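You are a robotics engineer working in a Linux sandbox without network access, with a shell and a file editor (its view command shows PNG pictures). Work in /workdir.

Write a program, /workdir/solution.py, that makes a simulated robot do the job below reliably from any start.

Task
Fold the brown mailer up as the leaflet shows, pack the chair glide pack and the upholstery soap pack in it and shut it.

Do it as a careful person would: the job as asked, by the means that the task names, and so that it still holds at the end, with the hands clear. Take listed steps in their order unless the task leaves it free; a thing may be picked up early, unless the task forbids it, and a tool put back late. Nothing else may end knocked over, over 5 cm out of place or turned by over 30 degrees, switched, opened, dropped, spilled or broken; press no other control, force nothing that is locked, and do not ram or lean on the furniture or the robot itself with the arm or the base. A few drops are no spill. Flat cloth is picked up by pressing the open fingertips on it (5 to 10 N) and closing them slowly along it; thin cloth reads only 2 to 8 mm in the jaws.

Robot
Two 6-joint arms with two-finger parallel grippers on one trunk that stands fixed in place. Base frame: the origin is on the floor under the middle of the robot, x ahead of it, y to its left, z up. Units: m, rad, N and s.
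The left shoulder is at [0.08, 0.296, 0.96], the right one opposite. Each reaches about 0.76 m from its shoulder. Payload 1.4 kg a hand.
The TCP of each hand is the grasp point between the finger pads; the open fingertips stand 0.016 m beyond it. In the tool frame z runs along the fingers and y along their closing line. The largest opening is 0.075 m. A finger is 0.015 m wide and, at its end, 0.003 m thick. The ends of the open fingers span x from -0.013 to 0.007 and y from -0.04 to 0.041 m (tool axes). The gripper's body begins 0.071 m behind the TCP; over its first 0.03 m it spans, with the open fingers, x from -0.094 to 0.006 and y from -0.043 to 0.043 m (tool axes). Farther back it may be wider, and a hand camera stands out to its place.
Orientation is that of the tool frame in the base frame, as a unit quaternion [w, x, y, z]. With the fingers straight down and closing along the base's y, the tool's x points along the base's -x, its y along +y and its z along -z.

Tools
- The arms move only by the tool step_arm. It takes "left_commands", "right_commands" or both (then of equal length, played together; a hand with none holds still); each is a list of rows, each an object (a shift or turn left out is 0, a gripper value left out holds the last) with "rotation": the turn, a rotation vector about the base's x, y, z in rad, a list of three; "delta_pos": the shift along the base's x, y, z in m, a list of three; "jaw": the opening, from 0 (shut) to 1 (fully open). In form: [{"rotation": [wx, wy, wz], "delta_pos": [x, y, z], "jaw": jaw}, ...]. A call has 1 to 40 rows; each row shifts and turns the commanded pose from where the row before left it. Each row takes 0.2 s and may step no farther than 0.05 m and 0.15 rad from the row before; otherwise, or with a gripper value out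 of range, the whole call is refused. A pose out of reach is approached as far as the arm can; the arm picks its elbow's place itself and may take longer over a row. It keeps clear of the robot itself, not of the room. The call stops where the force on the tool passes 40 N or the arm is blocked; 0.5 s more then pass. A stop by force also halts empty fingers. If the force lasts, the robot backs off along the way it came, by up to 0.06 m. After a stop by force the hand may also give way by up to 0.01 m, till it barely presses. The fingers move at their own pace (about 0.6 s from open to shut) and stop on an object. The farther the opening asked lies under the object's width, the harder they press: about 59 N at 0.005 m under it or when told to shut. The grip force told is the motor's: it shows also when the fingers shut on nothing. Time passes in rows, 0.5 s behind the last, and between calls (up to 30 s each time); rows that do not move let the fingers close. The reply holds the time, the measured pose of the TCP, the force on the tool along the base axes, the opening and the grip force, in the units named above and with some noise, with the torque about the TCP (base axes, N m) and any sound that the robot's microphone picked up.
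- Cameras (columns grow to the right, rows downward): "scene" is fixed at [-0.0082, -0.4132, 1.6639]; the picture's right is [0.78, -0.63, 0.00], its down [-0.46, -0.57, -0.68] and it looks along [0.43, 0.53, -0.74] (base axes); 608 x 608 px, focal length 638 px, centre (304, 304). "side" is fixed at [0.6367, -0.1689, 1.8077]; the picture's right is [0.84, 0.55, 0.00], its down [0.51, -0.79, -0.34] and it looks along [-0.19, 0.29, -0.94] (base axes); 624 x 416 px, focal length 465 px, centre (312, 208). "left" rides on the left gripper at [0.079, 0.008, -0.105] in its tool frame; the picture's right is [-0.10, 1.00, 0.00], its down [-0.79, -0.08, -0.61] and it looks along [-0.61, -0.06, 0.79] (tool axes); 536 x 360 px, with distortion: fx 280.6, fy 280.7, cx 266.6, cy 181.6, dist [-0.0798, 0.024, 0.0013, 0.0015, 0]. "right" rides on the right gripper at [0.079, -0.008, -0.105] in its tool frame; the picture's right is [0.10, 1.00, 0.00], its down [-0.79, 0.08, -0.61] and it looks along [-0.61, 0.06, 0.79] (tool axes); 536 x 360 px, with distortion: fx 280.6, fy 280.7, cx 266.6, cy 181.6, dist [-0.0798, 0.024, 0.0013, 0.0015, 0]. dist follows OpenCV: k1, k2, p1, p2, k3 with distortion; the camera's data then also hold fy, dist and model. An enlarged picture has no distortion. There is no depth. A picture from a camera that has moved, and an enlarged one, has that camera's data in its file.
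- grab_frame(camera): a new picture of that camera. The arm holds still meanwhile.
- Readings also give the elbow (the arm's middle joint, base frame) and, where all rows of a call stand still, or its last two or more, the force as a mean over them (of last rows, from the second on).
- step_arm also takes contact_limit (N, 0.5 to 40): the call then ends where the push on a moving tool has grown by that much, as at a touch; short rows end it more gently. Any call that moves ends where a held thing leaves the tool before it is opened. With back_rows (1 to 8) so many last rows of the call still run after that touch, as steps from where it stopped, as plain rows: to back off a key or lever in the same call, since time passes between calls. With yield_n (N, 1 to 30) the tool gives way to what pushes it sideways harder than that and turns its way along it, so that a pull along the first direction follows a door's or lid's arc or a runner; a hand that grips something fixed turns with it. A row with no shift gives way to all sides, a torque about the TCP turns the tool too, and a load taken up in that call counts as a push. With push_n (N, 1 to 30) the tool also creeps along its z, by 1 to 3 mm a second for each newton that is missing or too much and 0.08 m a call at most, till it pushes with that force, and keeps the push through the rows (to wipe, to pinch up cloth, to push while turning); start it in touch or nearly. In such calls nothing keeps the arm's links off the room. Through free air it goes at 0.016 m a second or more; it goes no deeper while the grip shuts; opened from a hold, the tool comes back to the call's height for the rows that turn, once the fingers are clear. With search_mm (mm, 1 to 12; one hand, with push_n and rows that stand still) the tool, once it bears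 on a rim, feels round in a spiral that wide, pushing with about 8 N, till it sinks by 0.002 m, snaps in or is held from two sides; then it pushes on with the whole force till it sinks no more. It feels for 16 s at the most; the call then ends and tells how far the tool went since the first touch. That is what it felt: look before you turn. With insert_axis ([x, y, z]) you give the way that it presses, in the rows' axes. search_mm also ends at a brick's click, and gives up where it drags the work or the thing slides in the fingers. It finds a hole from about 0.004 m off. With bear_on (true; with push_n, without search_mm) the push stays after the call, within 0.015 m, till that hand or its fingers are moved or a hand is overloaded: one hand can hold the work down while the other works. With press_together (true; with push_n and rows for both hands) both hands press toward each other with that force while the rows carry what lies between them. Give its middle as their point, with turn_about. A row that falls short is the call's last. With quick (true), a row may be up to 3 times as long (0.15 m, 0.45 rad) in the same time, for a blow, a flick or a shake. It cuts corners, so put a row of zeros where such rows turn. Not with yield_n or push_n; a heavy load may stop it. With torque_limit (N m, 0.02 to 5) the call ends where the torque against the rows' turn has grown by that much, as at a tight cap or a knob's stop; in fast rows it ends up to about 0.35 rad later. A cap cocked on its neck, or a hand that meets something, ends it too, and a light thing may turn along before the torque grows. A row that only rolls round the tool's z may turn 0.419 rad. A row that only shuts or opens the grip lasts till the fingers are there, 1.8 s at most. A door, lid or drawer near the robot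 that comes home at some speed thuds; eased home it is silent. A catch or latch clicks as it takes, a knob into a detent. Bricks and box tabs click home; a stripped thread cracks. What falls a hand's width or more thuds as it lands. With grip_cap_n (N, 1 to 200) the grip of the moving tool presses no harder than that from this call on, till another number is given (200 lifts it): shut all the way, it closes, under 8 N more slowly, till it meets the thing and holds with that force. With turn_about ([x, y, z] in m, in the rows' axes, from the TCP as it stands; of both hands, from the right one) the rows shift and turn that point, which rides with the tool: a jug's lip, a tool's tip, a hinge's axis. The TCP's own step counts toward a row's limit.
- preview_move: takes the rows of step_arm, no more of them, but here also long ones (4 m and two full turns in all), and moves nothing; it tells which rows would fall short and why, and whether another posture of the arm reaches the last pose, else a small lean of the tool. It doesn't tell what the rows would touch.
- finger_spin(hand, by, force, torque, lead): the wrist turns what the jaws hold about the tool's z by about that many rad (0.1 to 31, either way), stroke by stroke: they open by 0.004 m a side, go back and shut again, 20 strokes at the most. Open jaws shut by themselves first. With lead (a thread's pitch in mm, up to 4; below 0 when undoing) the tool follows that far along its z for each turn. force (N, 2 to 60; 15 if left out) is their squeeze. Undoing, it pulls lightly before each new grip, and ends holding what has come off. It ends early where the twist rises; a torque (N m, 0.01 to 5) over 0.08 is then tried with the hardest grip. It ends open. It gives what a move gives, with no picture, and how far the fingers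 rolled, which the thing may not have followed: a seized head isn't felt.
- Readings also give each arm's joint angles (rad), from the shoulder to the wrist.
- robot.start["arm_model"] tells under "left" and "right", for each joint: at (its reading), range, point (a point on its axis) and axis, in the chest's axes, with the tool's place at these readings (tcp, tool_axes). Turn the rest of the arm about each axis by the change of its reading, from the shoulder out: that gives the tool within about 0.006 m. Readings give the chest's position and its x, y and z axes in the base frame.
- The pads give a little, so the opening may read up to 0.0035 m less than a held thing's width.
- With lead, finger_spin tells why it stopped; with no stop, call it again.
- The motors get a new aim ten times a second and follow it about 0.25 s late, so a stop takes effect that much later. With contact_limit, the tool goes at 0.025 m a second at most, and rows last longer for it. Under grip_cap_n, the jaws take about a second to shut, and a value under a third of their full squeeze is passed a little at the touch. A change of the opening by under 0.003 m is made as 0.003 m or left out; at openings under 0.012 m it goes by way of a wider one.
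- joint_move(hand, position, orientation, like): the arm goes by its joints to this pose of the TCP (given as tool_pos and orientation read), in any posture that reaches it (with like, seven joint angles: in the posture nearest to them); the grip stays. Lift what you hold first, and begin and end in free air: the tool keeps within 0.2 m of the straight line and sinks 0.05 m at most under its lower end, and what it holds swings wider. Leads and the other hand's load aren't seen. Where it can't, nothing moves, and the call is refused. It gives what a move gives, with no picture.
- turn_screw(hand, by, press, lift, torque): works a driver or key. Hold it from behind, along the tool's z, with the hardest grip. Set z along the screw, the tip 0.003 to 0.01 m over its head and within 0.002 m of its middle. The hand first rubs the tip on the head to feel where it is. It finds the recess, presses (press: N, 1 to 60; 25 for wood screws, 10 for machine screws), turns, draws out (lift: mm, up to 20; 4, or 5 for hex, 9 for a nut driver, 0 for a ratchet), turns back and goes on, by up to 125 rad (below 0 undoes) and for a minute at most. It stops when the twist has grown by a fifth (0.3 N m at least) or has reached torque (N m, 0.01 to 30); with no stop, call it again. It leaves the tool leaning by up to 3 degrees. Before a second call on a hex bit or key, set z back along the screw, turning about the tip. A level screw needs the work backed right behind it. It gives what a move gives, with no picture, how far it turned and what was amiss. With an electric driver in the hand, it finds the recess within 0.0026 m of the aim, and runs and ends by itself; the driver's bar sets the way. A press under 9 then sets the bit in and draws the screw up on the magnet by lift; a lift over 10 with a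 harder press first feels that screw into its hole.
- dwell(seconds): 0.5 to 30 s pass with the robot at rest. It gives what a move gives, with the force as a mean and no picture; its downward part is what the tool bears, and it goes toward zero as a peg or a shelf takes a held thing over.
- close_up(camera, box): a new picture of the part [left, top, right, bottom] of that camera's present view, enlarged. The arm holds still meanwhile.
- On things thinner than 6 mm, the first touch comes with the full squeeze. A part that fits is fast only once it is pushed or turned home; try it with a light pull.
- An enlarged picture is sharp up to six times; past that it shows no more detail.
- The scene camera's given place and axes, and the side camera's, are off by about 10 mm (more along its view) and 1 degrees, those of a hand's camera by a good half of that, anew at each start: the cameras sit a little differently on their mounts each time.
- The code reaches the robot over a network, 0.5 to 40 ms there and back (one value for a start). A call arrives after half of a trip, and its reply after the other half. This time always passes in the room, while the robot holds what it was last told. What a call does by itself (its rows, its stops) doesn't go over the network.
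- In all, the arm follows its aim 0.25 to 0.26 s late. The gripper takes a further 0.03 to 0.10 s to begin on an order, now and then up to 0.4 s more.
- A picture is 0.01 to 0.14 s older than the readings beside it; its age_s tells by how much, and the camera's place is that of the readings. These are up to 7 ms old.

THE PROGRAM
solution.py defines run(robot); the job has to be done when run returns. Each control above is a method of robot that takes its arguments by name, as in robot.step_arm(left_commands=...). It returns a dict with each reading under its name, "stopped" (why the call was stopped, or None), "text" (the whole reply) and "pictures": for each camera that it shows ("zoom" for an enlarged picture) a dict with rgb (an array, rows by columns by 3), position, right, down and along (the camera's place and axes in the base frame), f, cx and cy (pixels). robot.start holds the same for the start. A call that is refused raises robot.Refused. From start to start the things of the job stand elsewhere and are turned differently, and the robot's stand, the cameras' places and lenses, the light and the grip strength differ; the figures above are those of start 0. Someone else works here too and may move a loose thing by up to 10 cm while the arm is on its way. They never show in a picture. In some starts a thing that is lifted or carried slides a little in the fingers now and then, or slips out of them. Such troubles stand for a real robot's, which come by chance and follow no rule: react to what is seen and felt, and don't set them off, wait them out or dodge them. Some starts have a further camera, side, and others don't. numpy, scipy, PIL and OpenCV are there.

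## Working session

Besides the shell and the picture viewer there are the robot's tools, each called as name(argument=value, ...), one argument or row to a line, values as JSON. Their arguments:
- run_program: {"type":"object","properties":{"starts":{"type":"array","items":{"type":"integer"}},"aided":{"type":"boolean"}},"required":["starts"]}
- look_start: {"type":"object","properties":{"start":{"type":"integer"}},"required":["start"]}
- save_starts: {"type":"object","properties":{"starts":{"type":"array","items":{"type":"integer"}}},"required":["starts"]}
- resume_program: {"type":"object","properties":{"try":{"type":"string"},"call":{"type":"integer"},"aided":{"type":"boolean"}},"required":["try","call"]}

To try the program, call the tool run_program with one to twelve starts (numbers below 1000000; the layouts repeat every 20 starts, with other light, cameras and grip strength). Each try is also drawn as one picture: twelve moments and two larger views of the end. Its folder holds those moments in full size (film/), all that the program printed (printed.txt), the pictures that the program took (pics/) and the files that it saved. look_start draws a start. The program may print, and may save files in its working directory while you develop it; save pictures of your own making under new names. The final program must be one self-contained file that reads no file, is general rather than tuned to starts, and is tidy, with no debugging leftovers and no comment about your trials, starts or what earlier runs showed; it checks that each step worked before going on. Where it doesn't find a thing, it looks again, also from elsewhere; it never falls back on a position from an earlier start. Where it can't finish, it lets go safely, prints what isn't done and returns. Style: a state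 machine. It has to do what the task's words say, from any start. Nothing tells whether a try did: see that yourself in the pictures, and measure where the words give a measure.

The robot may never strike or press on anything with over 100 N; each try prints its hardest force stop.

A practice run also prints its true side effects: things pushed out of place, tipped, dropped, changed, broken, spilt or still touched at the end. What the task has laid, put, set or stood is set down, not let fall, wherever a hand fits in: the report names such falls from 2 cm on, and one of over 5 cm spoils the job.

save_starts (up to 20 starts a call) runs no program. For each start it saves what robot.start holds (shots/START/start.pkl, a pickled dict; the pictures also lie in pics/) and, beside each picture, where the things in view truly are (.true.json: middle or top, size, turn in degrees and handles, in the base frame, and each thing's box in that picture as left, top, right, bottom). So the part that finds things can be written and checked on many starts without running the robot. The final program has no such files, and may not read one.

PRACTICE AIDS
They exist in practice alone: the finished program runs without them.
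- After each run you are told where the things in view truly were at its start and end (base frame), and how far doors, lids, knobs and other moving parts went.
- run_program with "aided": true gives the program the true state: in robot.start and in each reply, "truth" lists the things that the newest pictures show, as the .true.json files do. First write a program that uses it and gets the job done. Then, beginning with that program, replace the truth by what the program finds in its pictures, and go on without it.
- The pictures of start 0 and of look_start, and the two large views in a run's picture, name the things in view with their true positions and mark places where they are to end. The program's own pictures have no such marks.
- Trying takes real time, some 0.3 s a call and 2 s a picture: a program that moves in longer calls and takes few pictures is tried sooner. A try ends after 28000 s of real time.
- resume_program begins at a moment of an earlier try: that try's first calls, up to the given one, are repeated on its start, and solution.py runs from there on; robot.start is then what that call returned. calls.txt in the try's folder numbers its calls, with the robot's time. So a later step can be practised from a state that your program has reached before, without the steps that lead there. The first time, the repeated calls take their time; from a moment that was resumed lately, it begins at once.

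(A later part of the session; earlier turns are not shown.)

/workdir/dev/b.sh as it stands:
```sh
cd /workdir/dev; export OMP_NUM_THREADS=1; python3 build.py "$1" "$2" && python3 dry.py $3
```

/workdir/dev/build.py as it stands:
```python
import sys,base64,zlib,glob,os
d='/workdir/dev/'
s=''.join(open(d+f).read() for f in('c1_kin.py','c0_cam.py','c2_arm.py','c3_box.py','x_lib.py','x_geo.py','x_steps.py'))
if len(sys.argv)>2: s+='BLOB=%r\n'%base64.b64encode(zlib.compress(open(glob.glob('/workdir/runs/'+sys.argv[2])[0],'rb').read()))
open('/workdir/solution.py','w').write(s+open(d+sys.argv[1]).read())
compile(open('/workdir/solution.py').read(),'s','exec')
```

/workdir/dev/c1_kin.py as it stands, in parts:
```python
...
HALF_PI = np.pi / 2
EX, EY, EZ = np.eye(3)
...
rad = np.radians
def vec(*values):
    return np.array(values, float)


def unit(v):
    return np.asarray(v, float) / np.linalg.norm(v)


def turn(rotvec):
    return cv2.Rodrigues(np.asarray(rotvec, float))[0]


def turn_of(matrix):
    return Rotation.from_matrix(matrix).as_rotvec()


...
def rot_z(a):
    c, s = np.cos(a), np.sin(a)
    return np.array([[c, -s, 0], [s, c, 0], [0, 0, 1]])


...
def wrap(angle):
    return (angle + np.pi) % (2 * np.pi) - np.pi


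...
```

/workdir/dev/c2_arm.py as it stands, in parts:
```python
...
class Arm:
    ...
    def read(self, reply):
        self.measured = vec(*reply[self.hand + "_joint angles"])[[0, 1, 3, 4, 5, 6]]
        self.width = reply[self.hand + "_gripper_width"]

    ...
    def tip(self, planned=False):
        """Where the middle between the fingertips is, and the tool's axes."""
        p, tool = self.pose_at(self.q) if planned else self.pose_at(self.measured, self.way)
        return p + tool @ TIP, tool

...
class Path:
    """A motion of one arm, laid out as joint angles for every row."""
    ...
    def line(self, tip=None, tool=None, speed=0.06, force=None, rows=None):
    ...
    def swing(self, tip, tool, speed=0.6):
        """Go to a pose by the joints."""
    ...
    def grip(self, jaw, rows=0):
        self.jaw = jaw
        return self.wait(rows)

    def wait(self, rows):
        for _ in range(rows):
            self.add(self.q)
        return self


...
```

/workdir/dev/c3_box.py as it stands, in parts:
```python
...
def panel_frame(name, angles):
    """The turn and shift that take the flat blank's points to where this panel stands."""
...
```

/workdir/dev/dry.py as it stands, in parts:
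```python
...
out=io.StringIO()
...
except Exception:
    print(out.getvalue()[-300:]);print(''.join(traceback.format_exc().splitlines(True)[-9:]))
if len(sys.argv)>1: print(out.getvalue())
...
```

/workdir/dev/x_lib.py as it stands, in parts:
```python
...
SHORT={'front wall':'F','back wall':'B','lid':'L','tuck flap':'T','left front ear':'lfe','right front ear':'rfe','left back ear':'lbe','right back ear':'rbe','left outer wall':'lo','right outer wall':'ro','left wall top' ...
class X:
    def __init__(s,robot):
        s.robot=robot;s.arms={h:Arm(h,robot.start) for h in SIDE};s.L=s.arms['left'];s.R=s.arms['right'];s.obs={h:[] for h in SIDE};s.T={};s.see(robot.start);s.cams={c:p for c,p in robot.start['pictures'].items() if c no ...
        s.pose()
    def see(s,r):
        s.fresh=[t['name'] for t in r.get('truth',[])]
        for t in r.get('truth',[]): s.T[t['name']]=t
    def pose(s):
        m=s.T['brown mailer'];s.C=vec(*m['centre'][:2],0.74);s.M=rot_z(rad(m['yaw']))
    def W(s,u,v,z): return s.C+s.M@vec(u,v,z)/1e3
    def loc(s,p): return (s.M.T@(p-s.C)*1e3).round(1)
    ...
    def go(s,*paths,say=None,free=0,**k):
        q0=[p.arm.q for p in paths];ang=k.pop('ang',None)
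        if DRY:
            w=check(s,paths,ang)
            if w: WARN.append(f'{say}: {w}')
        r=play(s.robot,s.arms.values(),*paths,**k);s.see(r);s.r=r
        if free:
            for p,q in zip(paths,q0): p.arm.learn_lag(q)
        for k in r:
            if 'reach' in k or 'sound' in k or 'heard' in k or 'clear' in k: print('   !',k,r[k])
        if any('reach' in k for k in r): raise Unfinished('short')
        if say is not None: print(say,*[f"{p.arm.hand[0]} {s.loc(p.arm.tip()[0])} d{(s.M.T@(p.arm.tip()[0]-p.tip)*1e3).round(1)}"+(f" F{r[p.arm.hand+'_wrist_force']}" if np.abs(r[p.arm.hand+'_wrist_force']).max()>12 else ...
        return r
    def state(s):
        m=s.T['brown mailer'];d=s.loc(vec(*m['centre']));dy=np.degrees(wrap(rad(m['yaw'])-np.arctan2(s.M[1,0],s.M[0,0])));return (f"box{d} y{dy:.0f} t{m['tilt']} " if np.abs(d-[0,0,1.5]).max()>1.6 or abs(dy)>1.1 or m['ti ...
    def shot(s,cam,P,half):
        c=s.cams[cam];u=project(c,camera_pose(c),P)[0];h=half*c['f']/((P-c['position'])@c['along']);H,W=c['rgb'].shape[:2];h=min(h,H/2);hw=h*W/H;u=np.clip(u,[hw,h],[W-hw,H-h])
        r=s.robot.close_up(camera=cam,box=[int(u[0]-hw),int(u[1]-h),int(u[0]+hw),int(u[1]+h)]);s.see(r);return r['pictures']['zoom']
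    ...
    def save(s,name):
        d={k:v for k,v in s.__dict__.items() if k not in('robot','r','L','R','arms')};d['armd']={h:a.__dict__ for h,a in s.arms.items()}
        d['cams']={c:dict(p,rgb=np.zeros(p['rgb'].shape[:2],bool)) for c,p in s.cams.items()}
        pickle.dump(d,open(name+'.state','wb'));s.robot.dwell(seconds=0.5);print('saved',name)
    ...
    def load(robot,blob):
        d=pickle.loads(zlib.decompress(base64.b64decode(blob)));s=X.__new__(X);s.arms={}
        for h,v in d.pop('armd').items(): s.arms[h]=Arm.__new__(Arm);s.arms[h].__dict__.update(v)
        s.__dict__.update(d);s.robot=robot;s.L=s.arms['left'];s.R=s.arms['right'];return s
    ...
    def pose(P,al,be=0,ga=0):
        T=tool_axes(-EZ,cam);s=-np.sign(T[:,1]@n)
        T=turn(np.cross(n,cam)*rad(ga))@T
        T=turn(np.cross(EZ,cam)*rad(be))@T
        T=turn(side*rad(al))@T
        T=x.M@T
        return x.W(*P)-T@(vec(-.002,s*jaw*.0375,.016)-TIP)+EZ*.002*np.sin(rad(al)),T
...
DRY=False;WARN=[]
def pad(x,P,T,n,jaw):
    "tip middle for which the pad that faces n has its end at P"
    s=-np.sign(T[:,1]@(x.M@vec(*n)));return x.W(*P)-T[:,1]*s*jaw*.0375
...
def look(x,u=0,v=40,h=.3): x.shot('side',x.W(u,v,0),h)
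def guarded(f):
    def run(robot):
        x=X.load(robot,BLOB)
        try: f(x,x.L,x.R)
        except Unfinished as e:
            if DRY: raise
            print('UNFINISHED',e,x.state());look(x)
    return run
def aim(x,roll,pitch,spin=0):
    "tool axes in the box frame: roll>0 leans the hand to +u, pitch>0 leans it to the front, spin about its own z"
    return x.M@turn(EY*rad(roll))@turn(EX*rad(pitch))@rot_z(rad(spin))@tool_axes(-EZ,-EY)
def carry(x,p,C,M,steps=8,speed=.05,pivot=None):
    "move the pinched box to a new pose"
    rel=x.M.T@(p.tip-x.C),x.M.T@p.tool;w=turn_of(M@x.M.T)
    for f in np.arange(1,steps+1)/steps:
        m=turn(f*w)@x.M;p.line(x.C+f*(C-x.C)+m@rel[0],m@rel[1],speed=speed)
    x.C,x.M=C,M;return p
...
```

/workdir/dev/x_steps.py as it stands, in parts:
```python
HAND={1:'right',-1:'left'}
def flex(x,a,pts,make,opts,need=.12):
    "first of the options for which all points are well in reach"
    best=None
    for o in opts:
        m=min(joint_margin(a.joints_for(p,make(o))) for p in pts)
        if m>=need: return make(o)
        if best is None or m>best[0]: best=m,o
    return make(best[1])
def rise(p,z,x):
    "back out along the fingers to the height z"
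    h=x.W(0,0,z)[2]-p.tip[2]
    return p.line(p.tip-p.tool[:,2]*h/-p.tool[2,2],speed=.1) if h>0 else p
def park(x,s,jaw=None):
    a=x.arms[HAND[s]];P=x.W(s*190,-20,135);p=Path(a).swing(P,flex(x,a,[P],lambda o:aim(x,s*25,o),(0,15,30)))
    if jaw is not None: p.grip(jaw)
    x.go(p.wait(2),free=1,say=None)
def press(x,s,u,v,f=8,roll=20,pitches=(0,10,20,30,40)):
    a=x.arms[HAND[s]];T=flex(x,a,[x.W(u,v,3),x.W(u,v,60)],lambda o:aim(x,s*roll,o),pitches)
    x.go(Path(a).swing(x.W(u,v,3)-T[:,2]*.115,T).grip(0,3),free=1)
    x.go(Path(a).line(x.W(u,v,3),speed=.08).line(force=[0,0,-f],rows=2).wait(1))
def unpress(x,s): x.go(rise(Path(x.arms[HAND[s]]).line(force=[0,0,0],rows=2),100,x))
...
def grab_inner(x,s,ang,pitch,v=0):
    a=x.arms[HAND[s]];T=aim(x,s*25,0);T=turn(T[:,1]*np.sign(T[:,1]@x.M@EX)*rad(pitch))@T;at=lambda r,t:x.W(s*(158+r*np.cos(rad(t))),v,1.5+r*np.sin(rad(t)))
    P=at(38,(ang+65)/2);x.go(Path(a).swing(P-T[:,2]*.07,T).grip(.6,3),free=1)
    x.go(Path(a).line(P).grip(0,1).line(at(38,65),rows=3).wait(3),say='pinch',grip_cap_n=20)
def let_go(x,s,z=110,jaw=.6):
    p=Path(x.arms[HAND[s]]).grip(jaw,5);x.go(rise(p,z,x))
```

resume_program(
  try="028_start9",
  call=56,
  aided=true,
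)

```text
start 9: the program ran to its end; ended at 216 s after 29 calls; force stops 0; side effects: none; picture: runs/031_start9/film.png
truly, at the start (base frame, m): brown mailer middle [0.471, 0.198, 0.742], turned -90.0 degrees; chair glide pack middle [0.703, -0.254, 0.749], turned -159.0 degrees; brown mailer inside top [0.475, 0.198, 0.743], turned -90.0 degrees; upholstery soap pack middle [0.686, -0.116, 0.749], turned -6.0 degrees; green cloth middle [0.403, 0.527, 0.763], its own corners [[0.314, 0.554, 0.742], [0.399, 0.488, 0.741], [0.333, 0.481, 0.747], [0.495, 0.652, 0.745]], 22% lying open; brown mailer left front ear middle [0.385, 0.313, 0.742], turned to -0.0 degrees (shut 90.0, open 0.0); brown mailer left inner wall middle [0.472, 0.392, 0.741], turned to 0.0 degrees (shut 90.0, open 0.0); white tray middle [0.435, -0.235, 0.752], turned -90.0 degrees; brown mailer left wall top middle [0.471, 0.357, 0.742], turned to 0.0 degrees (shut 90.0, open 0.0); teal lint roller middle [0.55, 0.455, 0.832], turned -90.0 degrees; brown mailer left outer wall middle [0.471, 0.323, 0.742], turned to -0.0 degrees (shut 90.0, open 0.0); sticky roll middle [0.55, 0.555, 0.79], turned -90.0 degrees; brown mailer front wall middle [0.383, 0.198, 0.742], turned to 0.0 degrees (shut 90.0, open 0.0); brown mailer left back ear middle [0.558, 0.312, 0.742], turned to 0.0 degrees (shut 90.0, open 0.0); clear cover middle [0.635, 0.525, 0.8], turned -90.0 degrees
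truly, at the end (base frame, m): brown mailer middle [0.374, 0.094, 0.742], turned -89.0 degrees; chair glide pack middle [0.703, -0.254, 0.749], turned -159.0 degrees; brown mailer inside top [0.378, 0.094, 0.743], turned -89.0 degrees; upholstery soap pack middle [0.686, -0.116, 0.749], turned -6.0 degrees; brown mailer left inner wall middle [0.371, 0.285, 0.757], turned to 21.9 degrees (shut 90.0, open 0.0); brown mailer left wall top middle [0.371, 0.254, 0.742], turned to 6.0 degrees (shut 90.0, open 0.0); brown mailer left outer wall middle [0.372, 0.219, 0.742], turned to -0.2 degrees (shut 90.0, open 0.0); brown mailer left back ear middle [0.459, 0.211, 0.742], turned to 0.1 degrees (shut 90.0, open 0.0); brown mailer right inner wall middle [0.377, -0.086, 0.771], turned to 6.7 degrees (shut 90.0, open 0.0); brown mailer right outer wall middle [0.376, -0.031, 0.742], turned to 0.1 degrees (shut 90.0, open 0.0); brown mailer right wall top middle [0.377, -0.065, 0.744], turned to 44.6 degrees (shut 90.0, open 0.0); brown mailer right back ear middle [0.463, -0.019, 0.742], turned to 0.1 degrees (shut 90.0, open 0.0); brown mailer left front ear middle [0.286, 0.208, 0.742], turned to 0.0 degrees (shut 90.0, open 0.0); brown mailer left lid wing middle [0.547, 0.202, 0.742], turned to 0.0 degrees (shut 90.0, open 0.0); brown mailer right front ear middle [0.29, -0.022, 0.742], turned to 0.1 degrees (shut 90.0, open 0.0); brown mailer back wall middle [0.462, 0.096, 0.742], turned to -0.0 degrees (shut 90.0, open 0.0)
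truly, parts that move: brown mailer left front ear turns from 90 (shut) to 0 (open) degrees: -0 at the start, -0 to -0 on the way, 0 at the end; brown mailer left inner wall turns from 90 (shut) to 0 (open) degrees: 0 at the start, 0 to 63.3 on the way, 21.9 at the end; brown mailer left wall top turns from 90 (shut) to 0 (open) degrees: 0 at the start, 0 to 10.8 on the way, 6 at the end; brown mailer left outer wall turns from 90 (shut) to 0 (open) degrees: -0 at the start, -0.2 to 6.3 on the way, -0.2 at the end; brown mailer front wall turns from 90 (shut) to 0 (open) degrees: 0 at the start, 0 to 0.5 on the way, 0.5 at the end; brown mailer left back ear turns from 90 (shut) to 0 (open) degrees: 0 at the start, 0 to 0.1 on the way, 0.1 at the end; brown mailer right inner wall turns from 90 (shut) to 0 (open) degrees: 6.9 at the start, 6.7 to 9.8 on the way, 6.7 at the end; brown mailer right wall top turns from 90 (shut) to 0 (open) degrees: 45 at the start, 44.6 to 54.9 on the way, 44.6 at the end
pinch r [173.5   1.5  38.1] d[-0.5  1.5  2.2] F=0.5 ro=1.2 rt=53.1 ri=9.8
moved r [171.8   1.4  36.5] d[-2.3  1.4  0.5] box[-4.  1.  1.] y0 t0 F=0.5 ro=0.7 rt=54.9 ri=8.7
in l [-202.1   -2.7    1.3] d[-0.6 -2.7 -0.3] F=0.5 ro=0.7 rt=45.0 ri=6.8
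up l [-197.1   -4.    23.9] d[ 3.5 -4.  -1.4] F=0.5 lo=6.3 ro=0.7 lt=3.4 rt=45.0 li=2.9 ri=6.8
raised l [-154.    -2.4   58.4] d[-27.4  -2.4  11.2] F=0.5 ro=0.7 lt=10.8 rt=45.0 li=63.3 ri=6.8
free l [-169.3    2.4   99.2] d[-3.4  2.4 -0.8] F=0.5 ro=0.7 lt=9.2 rt=45.0 li=29.5 ri=6.8
saved both
pinch l [-175.7   -1.5   35.2] d[-1.7 -1.5 -0.7] box[20.  3.  2.] y1 t0 lt=6.0 rt=44.6 li=21.9 ri=6.7
tilt l [-175.7  -25.5   59.5] d[-1.6  0.   0.1] box[ -4. -26.   2.] y1 t0 F=0.5 lt=6.0 rt=44.6 li=21.9 ri=6.7
R r [167.6 133.5 137.6] d[-0.4 -0.1 -0.2] box[ -4. -26.   2.] y1 t0 F=0.5 lt=6.0 rt=44.6 li=21.9 ri=6.7
wing r [103.1 148.5 122.1] d[0.6 2.  0.1] box[ -4. -26.   2.] y1 t0 lt=6.0 li=21.9 ri=6.7
0.0
45 l [-176.     0.5   36.4] d[-1.9  0.5  0.5] r [103.1 138.5  94.4] d[ 1.2  2.  -1.7] box[ -4. -26.   2.] y1 t0 lt=6.0 li=21.9 ri=6.7
90 r [104.4  56.4 125.9] d[-0.1  1.4  0.9] box[ -4. -26.   2.] y1 t0 lt=6.0 rt=44.6 li=21.9 ri=6.7
115 r [103.7  11.4 115.2] d[ 0.4  0.7 -1.2] box[ -4. -26.   2.] y1 t0 lt=6.0 rt=44.6 li=21.9 ri=6.7
box[ -4. -26.   2.] y1 t0 lt=6.0 rt=44.6 li=21.9 ri=6.7
saved b115
```

```bash
cd /workdir; ls -la --time-style=full-iso runs/031_start9 | head -8; cat >> dev/x_steps.py <<'E'
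def pry(x,s,E,n,Ln,stages=((0,22),(7,45),(19,100)),spin=0,tilts=(0,10,20,30),J=.6,N=5,lean=4):
    "E: edge point (u,v); n: inward direction; Ln: reach from the crease"
    a=x.arms[HAND[s]];n=vec(*n,0);H=vec(*E,0)+n*Ln;side=np.cross(n,EZ);ax=EX if abs(n[0])>.5 else EY*s
    make=lambda o:x.M@turn(side*rad(lean))@turn(ax*rad(o))@x.M.T@aim(x,0,0,spin)
    T=flex(x,a,[x.W(*(H-n*(Ln-15))),x.W(*(H+n*35+EZ*60))],make,tilts);dz=0
    P=lambda r,z:pad(x,H-n*r+EZ*(z+dz),T,n,J);F=lambda f,d=0,t=0:x.M@(n*f*np.cos(rad(t))-EZ*(d+f*np.sin(rad(t))))
    x.go(Path(a).grip(J).swing(P(Ln+6,50),T).wait(2),free=1)
    x.go(Path(a).line(P(Ln+6,8)).line(P(Ln+5,0),force=F(0,2.5),rows=4).line(P(Ln,0),force=F(N,2),rows=7).wait(2),say='in')
    dz=(a.tip()[0]-P(Ln,0))[2]*1e3
    for t0,t1 in stages:
        p=Path(a);z0=Ln*np.sin(rad(t0))
        if t0: p.line(P(Ln+6,0),force=F(0,1),rows=6).line(P(Ln*np.cos(rad(t0)),0),force=F(N*.6),rows=6)
        for t in np.linspace(t0,t1,int((t1-t0)/4)+1)[1:]:
            p.line(P(Ln*np.cos(rad(t)),min(Ln*np.sin(rad(t))-z0,Ln*.55)),force=F(N if t<25 else 2 if t<60 else .5),rows=1)
        x.go(p.wait(6),say=f'to{t1}')
        if t1<60: z=Ln*np.sin(rad(t1))-z0;x.go(Path(a).line(P(Ln*np.cos(rad(t1*.7)),z*.6),force=F(1),rows=4).line(P(Ln+6,z*.5),force=F(0),rows=4).wait(1),say='rest')
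    x.go(rise(Path(a).line(P(Ln*.45,Ln*.6),force=F(0)),100,x).wait(1),say='free')
def wing_pose(x,th,el,yaw=0,depth=28,v=180):
    A,t=panel_frame('lid',{'back':th});U,r,n=(x.M@A).T
    back=x.M@vec(np.cos(rad(el))*np.cos(rad(yaw)),-np.cos(rad(el))*np.sin(rad(yaw)),np.sin(rad(el)))
    w=unit(back-r*(back@r));y=np.cross(w,r);T=np.column_stack([np.cross(y,-back),y,-back])
    if T[:,0]@r>0: T=T@rot_z(np.pi)
    return x.C+x.M@(A@vec(82.5,v,1.5)+t)/1e3+w*depth/1e3,T
E
cat > dev/e13.py <<'E'
@guarded
def run(x,L,R):
    park(x,1);park(x,-1)
    grab_inner(x,1,52,10)
    x.go(carry(x,Path(R),vec(.37,.11,.74),rot_z(-HALF_PI)).wait(2),say='moved');let_go(x,1);look(x);x.pose()
    press(x,1,45,0,15);pry(x,-1,(-223,0),(1,0),63);unpress(x,1);park(x,1);park(x,-1)
    press(x,-1,-30,170,15);pry(x,1,(135.7,186),(-1,0),53);unpress(x,-1);park(x,-1)
    look(x);print(x.state());x.pose();x.save('wing')
E
dev/b.sh e13.py '028*/moved.state'
```

```text
total 2328
drwxr-xr-x  4 agent agent    4096 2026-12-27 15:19:24.228508562 +0000 .
drwxr-xr-x 33 agent agent    4096 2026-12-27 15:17:11.252501713 +0000 ..
-rw-r--r--  1 agent agent  646941 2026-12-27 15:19:06.264507637 +0000 b115.state
-rw-r--r--  1 agent agent  646906 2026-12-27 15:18:32.321930220 +0000 both.state
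-rw-r--r--  1 agent agent    1666 1970-01-01 00:00:00.000000000 +0000 calls.txt
drwxr-xr-x  2 agent agent    4096 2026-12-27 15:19:24.188508560 +0000 film
-rw-r--r--  1 agent agent 1012841 1970-01-01 00:00:00.000000000 +0000 film.png
.4] 
to22 l [-196.5   -0.8   23.8] d[-0.5 -0.8 -1. ] 
rest l [-205.5   -0.4   13.5] d[ 1.1 -0.4  0.5] 
to45 l [-183.     0.    35.2] d[-0.9  0.  -0.6] 
rest l [-205.5   -0.3   20.1] d[ 1.1 -0.3  0.5] 
to100 l [-127.6   -0.1   35.5] d[-1.  -0.1 -0.3] 
free l [-169.1   -0.3   99. ] d[ 1.  -0.3 -1. ] 

  File "solution.py", line 673, in run
    press(x,-1,-30,170,15);pry(x,1,(135.7,186),(-1,0),53);unpress(x,-1);park(x,-1)
                           ~~~^^^^^^^^^^^^^^^^^^^^^^^^^^^
  File "solution.py", line 649, in pry
    x.go(Path(a).grip(J).swing(P(Ln+6,50),T).wait(2),free=1)
         ~~~~~~~~~~~~~~~~~~~~~^^^^^^^^^^^^^^
  File "solution.py", line 292, in swing
    raise Unfinished(f"a place is out of the {self.arm.hand} hand's reach: {tip} {q}")
Unfinished: a place is out of the right hand's reach: [0.5917 0.0313 0.7916] None
```

```bash
cd /workdir; python3 - <<'E'
s=open('dev/x_lib.py').read()
s=s.replace("    def pose(s):\n        m=","    def pose(s):\n        if DRY: return\n        m=")
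open('dev/x_lib.py','w').write(s)
s=open('dev/dry.py').read()
s=s.replace("print(out.getvalue()[-300:]);print(''.join(traceback.format_exc().splitlines(True)[-9:]))","print(out.getvalue()[-120:]);print(''.join(l[:170] for l in traceback.format_exc().splitlines(True)[-12:] if '^^' not in l and '~~' not in l))")
open('dev/dry.py','w').write(s)
E
dev/b.sh e13.py '028*/moved.state'
```

```text
dry ok 101 s
to100: hands=1
free: hands=11
```

```bash
cd /workdir; sed -i 's/press(x,-1,-30,170,15)/press(x,-1,-55,170,15)/' dev/e13.py; dev/b.sh e13.py '028*/moved.state'
```

```text
dry ok 101 s
```

resume_program(
  try="028_start9",
  call=56,
  aided=true,
)

```text
start 9: the program ran to its end; ended at 202 s after 23 calls; force stops 0; side effects: mailer lid is still touched; picture: runs/032_start9/film.png
truly, at the start (base frame, m): brown mailer middle [0.471, 0.198, 0.742], turned -90.0 degrees; chair glide pack middle [0.703, -0.254, 0.749], turned -159.0 degrees; brown mailer inside top [0.475, 0.198, 0.743], turned -90.0 degrees; upholstery soap pack middle [0.686, -0.116, 0.749], turned -6.0 degrees; green cloth middle [0.403, 0.527, 0.763], its own corners [[0.314, 0.554, 0.742], [0.399, 0.488, 0.741], [0.333, 0.481, 0.747], [0.495, 0.652, 0.745]], 22% lying open; brown mailer left front ear middle [0.385, 0.313, 0.742], turned to -0.0 degrees (shut 90.0, open 0.0); brown mailer left inner wall middle [0.472, 0.392, 0.741], turned to 0.0 degrees (shut 90.0, open 0.0); white tray middle [0.435, -0.235, 0.752], turned -90.0 degrees; brown mailer left wall top middle [0.471, 0.357, 0.742], turned to 0.0 degrees (shut 90.0, open 0.0); teal lint roller middle [0.55, 0.455, 0.832], turned -90.0 degrees; brown mailer left outer wall middle [0.471, 0.323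, 0.742], turned to -0.0 degrees (shut 90.0, open 0.0); sticky roll middle [0.55, 0.555, 0.79], turned -90.0 degrees; brown mailer front wall middle [0.383, 0.198, 0.742], turned to 0.0 degrees (shut 90.0, open 0.0); brown mailer left back ear middle [0.558, 0.312, 0.742], turned to 0.0 degrees (shut 90.0, open 0.0); clear cover middle [0.635, 0.525, 0.8], turned -90.0 degrees
truly, at the end (base frame, m): brown mailer middle [0.372, 0.114, 0.742], turned -90.0 degrees; chair glide pack middle [0.703, -0.254, 0.749], turned -159.0 degrees; brown mailer inside top [0.376, 0.113, 0.743], turned -90.0 degrees; upholstery soap pack middle [0.686, -0.116, 0.749], turned -6.0 degrees; brown mailer left lid wing middle [0.548, 0.217, 0.742], turned to 0.2 degrees (shut 90.0, open 0.0); brown mailer lid middle [0.547, 0.112, 0.741], turned to 0.1 degrees (shut 90.0, open 0.0); brown mailer left back ear middle [0.46, 0.228, 0.742], turned to 0.2 degrees (shut 90.0, open 0.0); brown mailer back wall middle [0.461, 0.113, 0.742], turned to -0.1 degrees (shut 90.0, open 0.0); brown mailer tuck flap middle [0.63, 0.112, 0.742], turned to 0.4 degrees (shut 90.0, open 0.0); brown mailer right inner wall middle [0.371, -0.066, 0.772], turned to 6.8 degrees (shut 90.0, open 0.0); brown mailer right wall top middle [0.371, -0.045, 0.745], turned to 45.0 degrees (shut 90.0, open 0.0); brown mailer right outer wall middle [0.372, -0.011, 0.742], turned to 0.6 degrees (shut 90.0, open 0.0); brown mailer left outer wall middle [0.373, 0.239, 0.742], turned to 0.0 degrees (shut 90.0, open 0.0); brown mailer right lid wing middle [0.546, 0.007, 0.742], turned to 0.0 degrees (shut 90.0, open 0.0); brown mailer right front ear middle [0.285, -0.001, 0.742], turned to 0.0 degrees (shut 90.0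, open 0.0); brown mailer left wall top middle [0.374, 0.273, 0.742], turned to 3.6 degrees (shut 90.0, open 0.0)
truly, parts that move: brown mailer left front ear turns from 90 (shut) to 0 (open) degrees: -0 at the start, -0 to -0 on the way, 0 at the end; brown mailer left inner wall turns from 90 (shut) to 0 (open) degrees: 0 at the start, 0 to 36.6 on the way, 14.8 at the end; brown mailer left wall top turns from 90 (shut) to 0 (open) degrees: 0 at the start, 0 to 13.3 on the way, 3.6 at the end; brown mailer left outer wall turns from 90 (shut) to 0 (open) degrees: -0 at the start, -0.1 to 6.5 on the way, 0 at the end; brown mailer front wall turns from 90 (shut) to 0 (open) degrees: 0 at the start, 0 to 0.5 on the way, 0.5 at the end; brown mailer left back ear turns from 90 (shut) to 0 (open) degrees: 0 at the start, 0 to 0.2 on the way, 0.2 at the end; brown mailer right inner wall turns from 90 (shut) to 0 (open) degrees: 6.9 at the start, 6.8 to 10 on the way, 6.8 at the end; brown mailer right wall top turns from 90 (shut) to 0 (open) degrees: 45 at the start, 45 to 54.6 on the way, 45 at the end
pinch r [173.4   0.9  38. ] d[-0.7  0.9  2. ] box[-1.1  2.   2. ] y0 t0 F=0.5 ro=1.2 rt=53.0 ri=10.0
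moved r [172.1   2.3  37.3] d[-1.9  2.3  1.4] box[-4.  2.  1.] y0 t0 F=0.5 ro=0.6 rt=54.6 ri=8.7
in l [-200.6   -2.3    1.9] d[-0.1 -2.3  0.4] F=0.5 ro=0.6 rt=45.0 ri=6.9
to22 l [-194.9   -3.5   26. ] d[ 1.1 -3.5  0.4] F=0.5 lo=4.4 ro=0.6 lt=6.3 rt=45.0 li=5.9 ri=6.9
rest l [-206.5   -1.2   13.4] d[ 0.1 -1.2 -0.4] F=0.5 ro=0.6 lt=0.9 rt=45.0 li=1.0 ri=6.9
to45 l [-192.    -2.2   36.3] d[-9.9 -2.2 -0.3] F=0.5 lo=6.5 ro=0.6 lt=9.6 rt=45.0 li=9.1 ri=6.8
rest l [-207.    -0.7   20.1] d[-0.4 -0.7 -0.2] F=0.5 ro=0.6 lt=0.5 rt=45.0 li=0.7 ri=6.8
to100 l [-174.    -2.    45.1] d[-47.4  -2.    8.5] F=0.5 ro=0.6 lt=13.3 rt=45.0 li=36.6 ri=6.8
free l [-171.8    0.8  100.1] d[-1.7  0.8  0.1] F=0.5 ro=0.6 lt=3.6 rt=45.0 li=14.8 ri=6.8
UNFINISHED a place is out of the right hand's reach: [ 0.558  -0.0053  0.7916] None T=0.4 ro=0.6 lt=3.6 rt=45.0 ri=6.8
```

```bash
cd /workdir; python3 - <<'E'
import json,glob
for i in range(20):
    T={}
    for f in glob.glob(f'shots/{i}/pics/*.true.json'):
        for t in json.load(open(f))['things']: T[t['name']]=t
    c=T.get('white tray',{}).get('centre');print(i,None if c is None else (round(c[0]-.435,3),round(c[1]+.235,3)),end='; ')
s=open('dev/x_steps.py').read();s=s[:s.index('def pry(')]
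s+='''def pry(x,s,E,n,Ln,top=80,second=100,spin=0,tilts=(0,10,20,30),J=.6,N=4.5,lean=4):
    "E: edge point (u,v); n: inward direction; Ln: reach from the crease"
    a=x.arms[HAND[s]];n=vec(*n,0);H=vec(*E,0)+n*Ln;side=np.cross(n,EZ);ax=EX if abs(n[0])>.5 else EY*s
    make=lambda o:x.M@turn(side*rad(lean))@turn(ax*rad(o))@x.M.T@aim(x,0,0,spin)
    T=flex(x,a,[x.W(*(H-n*(Ln-15))),x.W(*(H+n*35+EZ*60))],make,tilts);dz=0
    P=lambda r,z:pad(x,H-n*r+EZ*(z+dz),T,n,J);F=lambda f,d=0,t=0:x.M@(n*f*np.cos(rad(t))-EZ*(d+f*np.sin(rad(t))))
    arc=lambda t,m=0:P(Ln*np.cos(rad(t)),Ln*np.sin(rad(t))-m)
    x.go(Path(a).grip(J).swing(P(Ln+6,50),T).wait(2),free=1)
    x.go(Path(a).line(P(Ln+6,8)).line(P(Ln+5,0),force=F(0,2.5),rows=4).line(P(Ln,0),force=F(N,2),rows=7).wait(2),say='in')
    dz=(a.tip()[0]-P(Ln,0))[2]*1e3
    for t0,t1 in((0,30),(30,55),(55,top)):
        p=Path(a)
        for t in np.linspace(t0,t1,8)[1:]: p.line(arc(t),force=F(N if t<40 else 3,0,t),rows=1)
        x.go(p.wait(3),say=f'to{t1}')
    p=Path(a).wait(8)
    for t in np.linspace(top,35,7)[1:]: p.line(arc(t),force=F(1,0,t),rows=1)
    x.go(p.line(P(Ln+6,Ln*.5),force=F(0),rows=3).wait(1),say='rest')
    if second:
        m=Ln*.5-5;p=Path(a).line(P(Ln+6,5))
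        for t in np.linspace(30,second,15): p.line(arc(t,m),rows=1)
        x.go(p.wait(6),say='second');x.go(Path(a).line(arc(50,m)))
    x.go(rise(Path(a),100,x).wait(1),say='free')
def wing_pose(x,s,th,el,yaw=0,depth=28,v=180):
    A,t=panel_frame('lid',{'back':th});U,r,n=(x.M@A).T
    back=x.M@vec(s*np.cos(rad(el))*np.cos(rad(yaw)),-np.cos(rad(el))*np.sin(rad(yaw)),np.sin(rad(el)))
    w=unit(back-r*(back@r));y=np.cross(w,r);T=np.column_stack([np.cross(y,-back),y,-back])
    if T[:,0]@r>0: T=T@rot_z(np.pi)
    return x.C+x.M@(A@vec(s*82.5,v,1.5)+t)/1e3+w*depth/1e3,T
'''
open('dev/x_steps.py','w').write(s)
E
cat > dev/e13.py <<'E'
@guarded
def run(x,L,R):
    park(x,1);park(x,-1)
    grab_inner(x,1,52,10)
    x.go(carry(x,Path(R),vec(.37,.095,.74),rot_z(-HALF_PI)).wait(2),say='moved');let_go(x,1);look(x);x.pose()
    press(x,1,45,0,15);pry(x,-1,(-223,0),(1,0),63);unpress(x,1);park(x,1);park(x,-1)
    press(x,1,55,150,15,roll=30);pry(x,-1,(-135.7,186),(1,0),53,second=0);unpress(x,1);park(x,1)
    look(x);print(x.state());x.pose();x.save('wing')
E
dev/b.sh e13.py '028*/moved.state'
```

```text
0 None; 1 None; 2 None; 3 None; 4 None; 5 None; 6 (-0.15, 0.1); 7 None; 8 None; 9 (0.0, 0.0); 10 None; 11 None; 12 None; 13 None; 14 None; 15 None; 16 (-0.15, 0.0); 17 None; 18 None; 19 None; dry ok 84 s
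```

resume_program(
  try="028_start9",
  call=56,
  aided=true,
)

```text
start 9: the program ran to its end; ended at 223 s after 34 calls; force stops 0; side effects: none; picture: runs/033_start9/film.png
truly, at the start (base frame, m): brown mailer middle [0.471, 0.198, 0.742], turned -90.0 degrees; chair glide pack middle [0.703, -0.254, 0.749], turned -159.0 degrees; brown mailer inside top [0.475, 0.198, 0.743], turned -90.0 degrees; upholstery soap pack middle [0.686, -0.116, 0.749], turned -6.0 degrees; green cloth middle [0.403, 0.527, 0.763], its own corners [[0.314, 0.554, 0.742], [0.399, 0.488, 0.741], [0.333, 0.481, 0.747], [0.495, 0.652, 0.745]], 22% lying open; brown mailer left front ear middle [0.385, 0.313, 0.742], turned to -0.0 degrees (shut 90.0, open 0.0); brown mailer left inner wall middle [0.472, 0.392, 0.741], turned to 0.0 degrees (shut 90.0, open 0.0); white tray middle [0.435, -0.235, 0.752], turned -90.0 degrees; brown mailer left wall top middle [0.471, 0.357, 0.742], turned to 0.0 degrees (shut 90.0, open 0.0); teal lint roller middle [0.55, 0.455, 0.832], turned -90.0 degrees; brown mailer left outer wall middle [0.471, 0.323, 0.742], turned to -0.0 degrees (shut 90.0, open 0.0); sticky roll middle [0.55, 0.555, 0.79], turned -90.0 degrees; brown mailer front wall middle [0.383, 0.198, 0.742], turned to 0.0 degrees (shut 90.0, open 0.0); brown mailer left back ear middle [0.558, 0.312, 0.742], turned to 0.0 degrees (shut 90.0, open 0.0); clear cover middle [0.635, 0.525, 0.8], turned -90.0 degrees
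truly, at the end (base frame, m): brown mailer middle [0.371, 0.099, 0.742], turned -90.0 degrees; chair glide pack middle [0.703, -0.254, 0.749], turned -159.0 degrees; brown mailer inside top [0.375, 0.099, 0.743], turned -90.0 degrees; upholstery soap pack middle [0.686, -0.116, 0.749], turned -6.0 degrees; brown mailer left lid wing middle [0.546, 0.204, 0.742], turned to 0.0 degrees (shut 90.0, open 0.0); brown mailer right inner wall middle [0.37, -0.081, 0.772], turned to 6.8 degrees (shut 90.0, open 0.0); brown mailer left back ear middle [0.458, 0.214, 0.742], turned to 0.1 degrees (shut 90.0, open 0.0); brown mailer right wall top middle [0.37, -0.06, 0.745], turned to 44.9 degrees (shut 90.0, open 0.0); brown mailer right outer wall middle [0.37, -0.026, 0.742], turned to 0.6 degrees (shut 90.0, open 0.0); brown mailer lid middle [0.545, 0.099, 0.742], turned to 0.0 degrees (shut 90.0, open 0.0); brown mailer right front ear middle [0.284, -0.015, 0.742], turned to 0.0 degrees (shut 90.0, open 0.0); brown mailer back wall middle [0.459, 0.099, 0.742], turned to -0.1 degrees (shut 90.0, open 0.0); brown mailer tuck flap middle [0.628, 0.098, 0.742], turned to 0.0 degrees (shut 90.0, open 0.0); brown mailer left inner wall middle [0.372, 0.285, 0.765], turned to 3.7 degrees (shut 90.0, open 0.0); brown mailer right back ear middle [0.457, -0.016, 0.742], turned to 0.2 degrees (shut 90.0, open 0.0); brown mailer left outer wall middle [0.371, 0.224, 0.742], turned to 0.3 degrees (shut 90.0, open 0.0)
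truly, parts that move: brown mailer left front ear turns from 90 (shut) to 0 (open) degrees: -0 at the start, -0 to 0.1 on the way, 0.1 at the end; brown mailer left inner wall turns from 90 (shut) to 0 (open) degrees: 0 at the start, 0 to 15.1 on the way, 3.7 at the end; brown mailer left wall top turns from 90 (shut) to 0 (open) degrees: 0 at the start, 0 to 70.3 on the way, 34.2 at the end; brown mailer left outer wall turns from 90 (shut) to 0 (open) degrees: -0 at the start, -0 to 7.8 on the way, 0.3 at the end; brown mailer front wall turns from 90 (shut) to 0 (open) degrees: 0 at the start, 0 to 0.5 on the way, 0.5 at the end; brown mailer left back ear turns from 90 (shut) to 0 (open) degrees: 0 at the start, 0 to 0.1 on the way, 0.1 at the end; brown mailer right inner wall turns from 90 (shut) to 0 (open) degrees: 6.9 at the start, 6.8 to 10.2 on the way, 6.8 at the end; brown mailer right wall top turns from 90 (shut) to 0 (open) degrees: 45 at the start, 44.9 to 54.6 on the way, 44.9 at the end
pinch r [173.1   1.   37.8] d[-0.9  1.   1.8] box[-0.1  2.   2. ] y0 t0 F=0.5 ro=1.2 rt=53.0 ri=10.2
moved r [172.3   2.   37.4] d[-1.7  2.   1.4] box[-3.  0.  2.] y0 t0 F=0.5 ro=0.8 rt=54.6 ri=8.7
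in l [-200.3   -3.8    1.2] d[ 0.2 -3.8 -0.4] F=0.5 ro=0.8 rt=45.0 ri=6.9
to30 l [-195.3   -4.4   28.3] d[-3.2 -4.4 -4.4] F=0.5 lo=5.1 ro=0.8 lt=6.9 rt=45.0 li=6.5 ri=6.8
to55 l [-185.9   -4.2   48.9] d[-12.2  -4.2  -3.9] F=0.5 lo=7.8 ro=0.8 lt=14.7 rt=45.0 li=14.1 ri=6.8
to80 l [-161.1   -3.8   62. ] d[-12.7  -3.8  -1.2] F=0.5 ro=0.8 lt=51.2 rt=45.0 li=15.1 ri=6.8
rest l [-206.7   -0.8   32.8] d[-0.1 -0.8  0.1] F=0.5 ro=0.8 lt=23.7 rt=45.0 li=1.7 ri=6.8
second l [-136.4   -1.5   39.3] d[-9.7 -1.5  2.6] F=0.5 lo=4.3 ro=0.8 lt=70.3 rt=45.0 li=13.0 ri=6.8
free l [-185.7    2.3   98.3] d[-2.3  2.3 -1.7] F=0.5 lo=0.4 ro=0.8 lt=34.3 rt=45.0 li=3.7 ri=6.8
in l [-109.8  181.8    2.6] d[ 3.4 -4.2  1.1] lo=0.3 ro=0.6 lt=34.2 rt=44.9 ri=6.8
to30 l [-108.8  182.3   16.2] d[ -2.7  -3.7 -12.9] lo=0.3 ro=0.6 lt=34.2 rt=44.9 ri=6.8 lw=13.1
to55 l [-84.  179.6  35.7] d[  6.6  -6.4 -10.4] lo=0.3 ro=0.6 lt=34.2 rt=44.9 ri=6.8
to80 l [-71.2 177.7  43.7] d[ -1.8  -8.3 -11.1] lo=0.3 ro=0.6 lt=34.2 rt=44.9 ri=6.8 rw=0.3
rest l [-118.2  182.9   25.5] d[ 1.1 -3.1 -3.6] lo=0.3 ro=0.6 lt=34.2 rt=44.9 ri=6.8 rw=0.3
free l [-121.   174.    99.5] d[ 3.2  0.5 -0.5] lo=0.3 ro=0.6 rt=44.9 li=3.7 ri=6.8 rw=0.3
lo=0.3 ro=0.6 rt=44.9 li=3.7 ri=6.8
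saved wing
```

```bash
cd /workdir; python3 - <<'E'
s=open('dev/x_lib.py').read()
a=s.index("    def state(s):");b=s.index("    def shot(s")
s=s[:a]+'''    def state(s,all=False):
        m=s.T['brown mailer'];d=s.loc(vec(*m['centre']));dy=np.degrees(wrap(rad(m['yaw'])-np.arctan2(s.M[1,0],s.M[0,0])));old=s.__dict__.setdefault('old',{});o=[]
        if 'brown mailer' not in s.fresh: o.append('?')
        if np.abs(d-[0,0,1.5]).max()>1.6 or abs(dy)>1.1 or m['tilt']: o.append(f"box{d} y{dy:.0f} t{m['tilt']}")
        for k,v in SHORT.items():
            if 'brown mailer '+k in s.fresh:
                a=s.T['brown mailer '+k]['now']
                if abs(a-(0 if all else old.get(v,0)))>=1: o.append(f'{v}={a:.0f}');old[v]=a
        return ' '.join(o)
'''+s[b:]
s=s.replace("{s.loc(p.arm.tip()[0])} d{(s.M.T@(p.arm.tip()[0]-p.tip)*1e3).round(1)}\"","{nums(s.loc(p.arm.tip()[0]))} d{nums(s.M.T@(p.arm.tip()[0]-p.tip)*1e3)}\"")
s=s.replace("class X:","nums=lambda v:'('+','.join(f'{a:.0f}' for a in v)+')'\nclass X:")
s=s.replace("x.state());look(x)","x.state(1));look(x)")
open('dev/x_lib.py','w').write(s)
s=open('dev/x_steps.py').read()
s=s.replace("for t0,t1 in((0,30),(30,55),(55,top)):","print('dz',round(dz,1),np.degrees(turn_of(x.M.T@a.tip()[1]@aim(x,0,0,spin).T@x.M)).round(1))\n    for t0,t1 in((0,10),(10,20),(20,30),(30,42),(42,55),(55,top)):").replace("np.linspace(t0,t1,8)","np.linspace(t0,t1,5)").replace("force=F(N if t<40 else 3,0,t)","force=F(N if t<40 else 3,0,max(0,t-20))")
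s+='''def move(x,s,ang,cx,cy,pitch=10):
    grab_inner(x,s,ang,pitch*s);x.go(carry(x,Path(x.arms[HAND[s]]),vec(cx,cy,.74),rot_z(-HALF_PI)).wait(2));let_go(x,s);park(x,s);look(x);x.pose()
'''
open('dev/x_steps.py','w').write(s)
E
cat > dev/e14.py <<'E'
@guarded
def run(x,L,R):
    park(x,-1);move(x,1,52,.34,.095,0);x.save('near')
    press(x,1,55,150,15,roll=30);pry(x,-1,(-135.7,186),(1,0),53,second=0,lean=6,tilts=(0,10));unpress(x,1);park(x,1)
    look(x);print(x.state(1));x.pose();x.save('wing')
E
dev/b.sh e14.py '033*/wing.state'; grep dwell runs/033*/calls.txt
```

```text
dry ok 53 s

36 92.0 s dwell
56 131.8 s dwell
90 223.2 s dwell
```

resume_program(
  try="033_start9",
  call=90,
  aided=true,
)

```text
start 9: the program ran to its end; ended at 281 s after 24 calls; force stops 0; side effects: none; picture: runs/034_start9/film.png
truly, at the start (base frame, m): brown mailer middle [0.471, 0.198, 0.742], turned -90.0 degrees; chair glide pack middle [0.703, -0.254, 0.749], turned -159.0 degrees; brown mailer inside top [0.475, 0.198, 0.743], turned -90.0 degrees; upholstery soap pack middle [0.686, -0.116, 0.749], turned -6.0 degrees; green cloth middle [0.403, 0.527, 0.763], its own corners [[0.314, 0.554, 0.742], [0.399, 0.488, 0.741], [0.333, 0.481, 0.747], [0.495, 0.652, 0.745]], 22% lying open; brown mailer left front ear middle [0.385, 0.313, 0.742], turned to -0.0 degrees (shut 90.0, open 0.0); brown mailer left inner wall middle [0.472, 0.392, 0.741], turned to 0.0 degrees (shut 90.0, open 0.0); white tray middle [0.435, -0.235, 0.752], turned -90.0 degrees; brown mailer left wall top middle [0.471, 0.357, 0.742], turned to 0.0 degrees (shut 90.0, open 0.0); teal lint roller middle [0.55, 0.455, 0.832], turned -90.0 degrees; brown mailer left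 outer wall middle [0.471, 0.323, 0.742], turned to -0.0 degrees (shut 90.0, open 0.0); sticky roll middle [0.55, 0.555, 0.79], turned -90.0 degrees; brown mailer front wall middle [0.383, 0.198, 0.742], turned to 0.0 degrees (shut 90.0, open 0.0); brown mailer left back ear middle [0.558, 0.312, 0.742], turned to 0.0 degrees (shut 90.0, open 0.0); clear cover middle [0.635, 0.525, 0.8], turned -90.0 degrees
truly, at the end (base frame, m): brown mailer middle [0.345, 0.095, 0.742], turned -91.0 degrees; chair glide pack middle [0.703, -0.254, 0.749], turned -159.0 degrees; brown mailer inside top [0.349, 0.095, 0.743], turned -91.0 degrees; upholstery soap pack middle [0.686, -0.116, 0.749], turned -6.0 degrees; brown mailer left lid wing middle [0.522, 0.197, 0.742], turned to 0.0 degrees (shut 90.0, open 0.0); brown mailer right inner wall middle [0.342, -0.085, 0.771], turned to 6.8 degrees (shut 90.0, open 0.0); brown mailer left back ear middle [0.434, 0.209, 0.742], turned to 0.1 degrees (shut 90.0, open 0.0); brown mailer right wall top middle [0.342, -0.063, 0.744], turned to 45.0 degrees (shut 90.0, open 0.0); brown mailer right outer wall middle [0.343, -0.03, 0.742], turned to 0.0 degrees (shut 90.0, open 0.0); brown mailer lid middle [0.52, 0.092, 0.742], turned to 0.0 degrees (shut 90.0, open 0.0); brown mailer right front ear middle [0.256, -0.018, 0.742], turned to -0.0 degrees (shut 90.0, open 0.0); brown mailer back wall middle [0.433, 0.094, 0.742], turned to -0.1 degrees (shut 90.0, open 0.0); brown mailer tuck flap middle [0.602, 0.09, 0.742], turned to 0.1 degrees (shut 90.0, open 0.0); brown mailer left inner wall middle [0.349, 0.282, 0.764], turned to 3.6 degrees (shut 90.0, open 0.0); brown mailer right back ear middle [0.429, -0.021, 0.742],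 turned to 0.2 degrees (shut 90.0, open 0.0); brown mailer left outer wall middle [0.348, 0.22, 0.742], turned to -0.0 degrees (shut 90.0, open 0.0)
truly, parts that move: brown mailer left front ear turns from 90 (shut) to 0 (open) degrees: -0 at the start, -0 to 0.1 on the way, 0 at the end; brown mailer left inner wall turns from 90 (shut) to 0 (open) degrees: 0 at the start, 0 to 15.1 on the way, 3.6 at the end; brown mailer left wall top turns from 90 (shut) to 0 (open) degrees: 0 at the start, 0 to 70.3 on the way, 33.7 at the end; brown mailer left outer wall turns from 90 (shut) to 0 (open) degrees: -0 at the start, -0 to 7.8 on the way, -0 at the end; brown mailer front wall turns from 90 (shut) to 0 (open) degrees: 0 at the start, 0 to 0.5 on the way, 0.5 at the end; brown mailer left back ear turns from 90 (shut) to 0 (open) degrees: 0 at the start, 0 to 0.1 on the way, 0.1 at the end; brown mailer right inner wall turns from 90 (shut) to 0 (open) degrees: 6.9 at the start, 6.8 to 10.8 on the way, 6.8 at the end; brown mailer right wall top turns from 90 (shut) to 0 (open) degrees: 45 at the start, 44.9 to 55.9 on the way, 45 at the end
pinch r (175,-0,36) d(1,-0,0) lt=34 rt=53 li=4 ri=11
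saved near
in l (-110,181,3) d(3,-5,1) rt=45 ri=7
dz 0.9 [ 9.1 -5.7  0.5]
to10 l (-110,182,7) d(3,-5,-6) lw=2
to20 l (-109,182,15) d(1,-4,-6) lw=11
to30 l (-84,183,31) d(22,-3,1) lw=-0
to42 l (-85,182,35) d(15,-4,-4) 
to55 l (-80,180,40) d(11,-6,-7) 
to80 l (-65,180,48) d(5,-5,-8) 
rest l (-117,183,26) d(2,-3,-3) 
free l (-124,174,101) d(2,0,1) 
rt=45 li=4 ri=7
saved wing
```

```bash
cd /workdir; python3 - <<'E'
s=open('dev/x_steps.py').read()
a=s.index("    x.go(Path(a).line(P(Ln+6,8))");b=s.index("def wing_pose")
s=s[:a]+'''    x.go(Path(a).line(P(Ln+6,8)).wait(1))
    for k,top in enumerate(tops):
        p=Path(a).line(P(Ln+5,0),force=F(0,2.5),rows=4).line(P(Ln,0),force=F(N,2),rows=5).wait(1)
        for t in np.linspace(0,top,6)[1:]: p.line(arc(t),force=F(N,0,t/2),rows=1)
        x.go(p.wait(4),say=f'lift{top}')
        x.go(Path(a).line(arc(top/2),force=F(1),rows=3).line(P(Ln+7,Ln*.35),force=F(0),rows=3).line(P(Ln+6,8),rows=2),say='rest')
    if second:
        p=Path(a).line(P(Ln+5,1))
        for t in np.linspace(20,second,15): p.line(arc(t,Ln*.34-1),force=F(2*(t<60)),rows=1)
        x.go(p.wait(6),say='second');x.go(Path(a).line(arc(50,Ln*.3)))
    x.go(rise(Path(a),100,x).wait(1),say='free')
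'''+s[b:]
s=s.replace("top=80,second","tops=(40,55),second")
open('dev/x_steps.py','w').write(s)
E
cat > dev/e14.py <<'E'
@guarded
def run(x,L,R):
    press(x,1,55,150,15,roll=30);pry(x,-1,(-135.7,186),(1,0),53,second=95,lean=4,tilts=(0,10));unpress(x,1);park(x,1)
    look(x);print(x.state(1));x.pose();x.save('wing')
E
dev/b.sh e14.py '034*/near.state'; grep dwell runs/034*/calls.txt|tail -2
```

```text
dry ok 38 s

98 241.9 s dwell
114 281.1 s dwell
```

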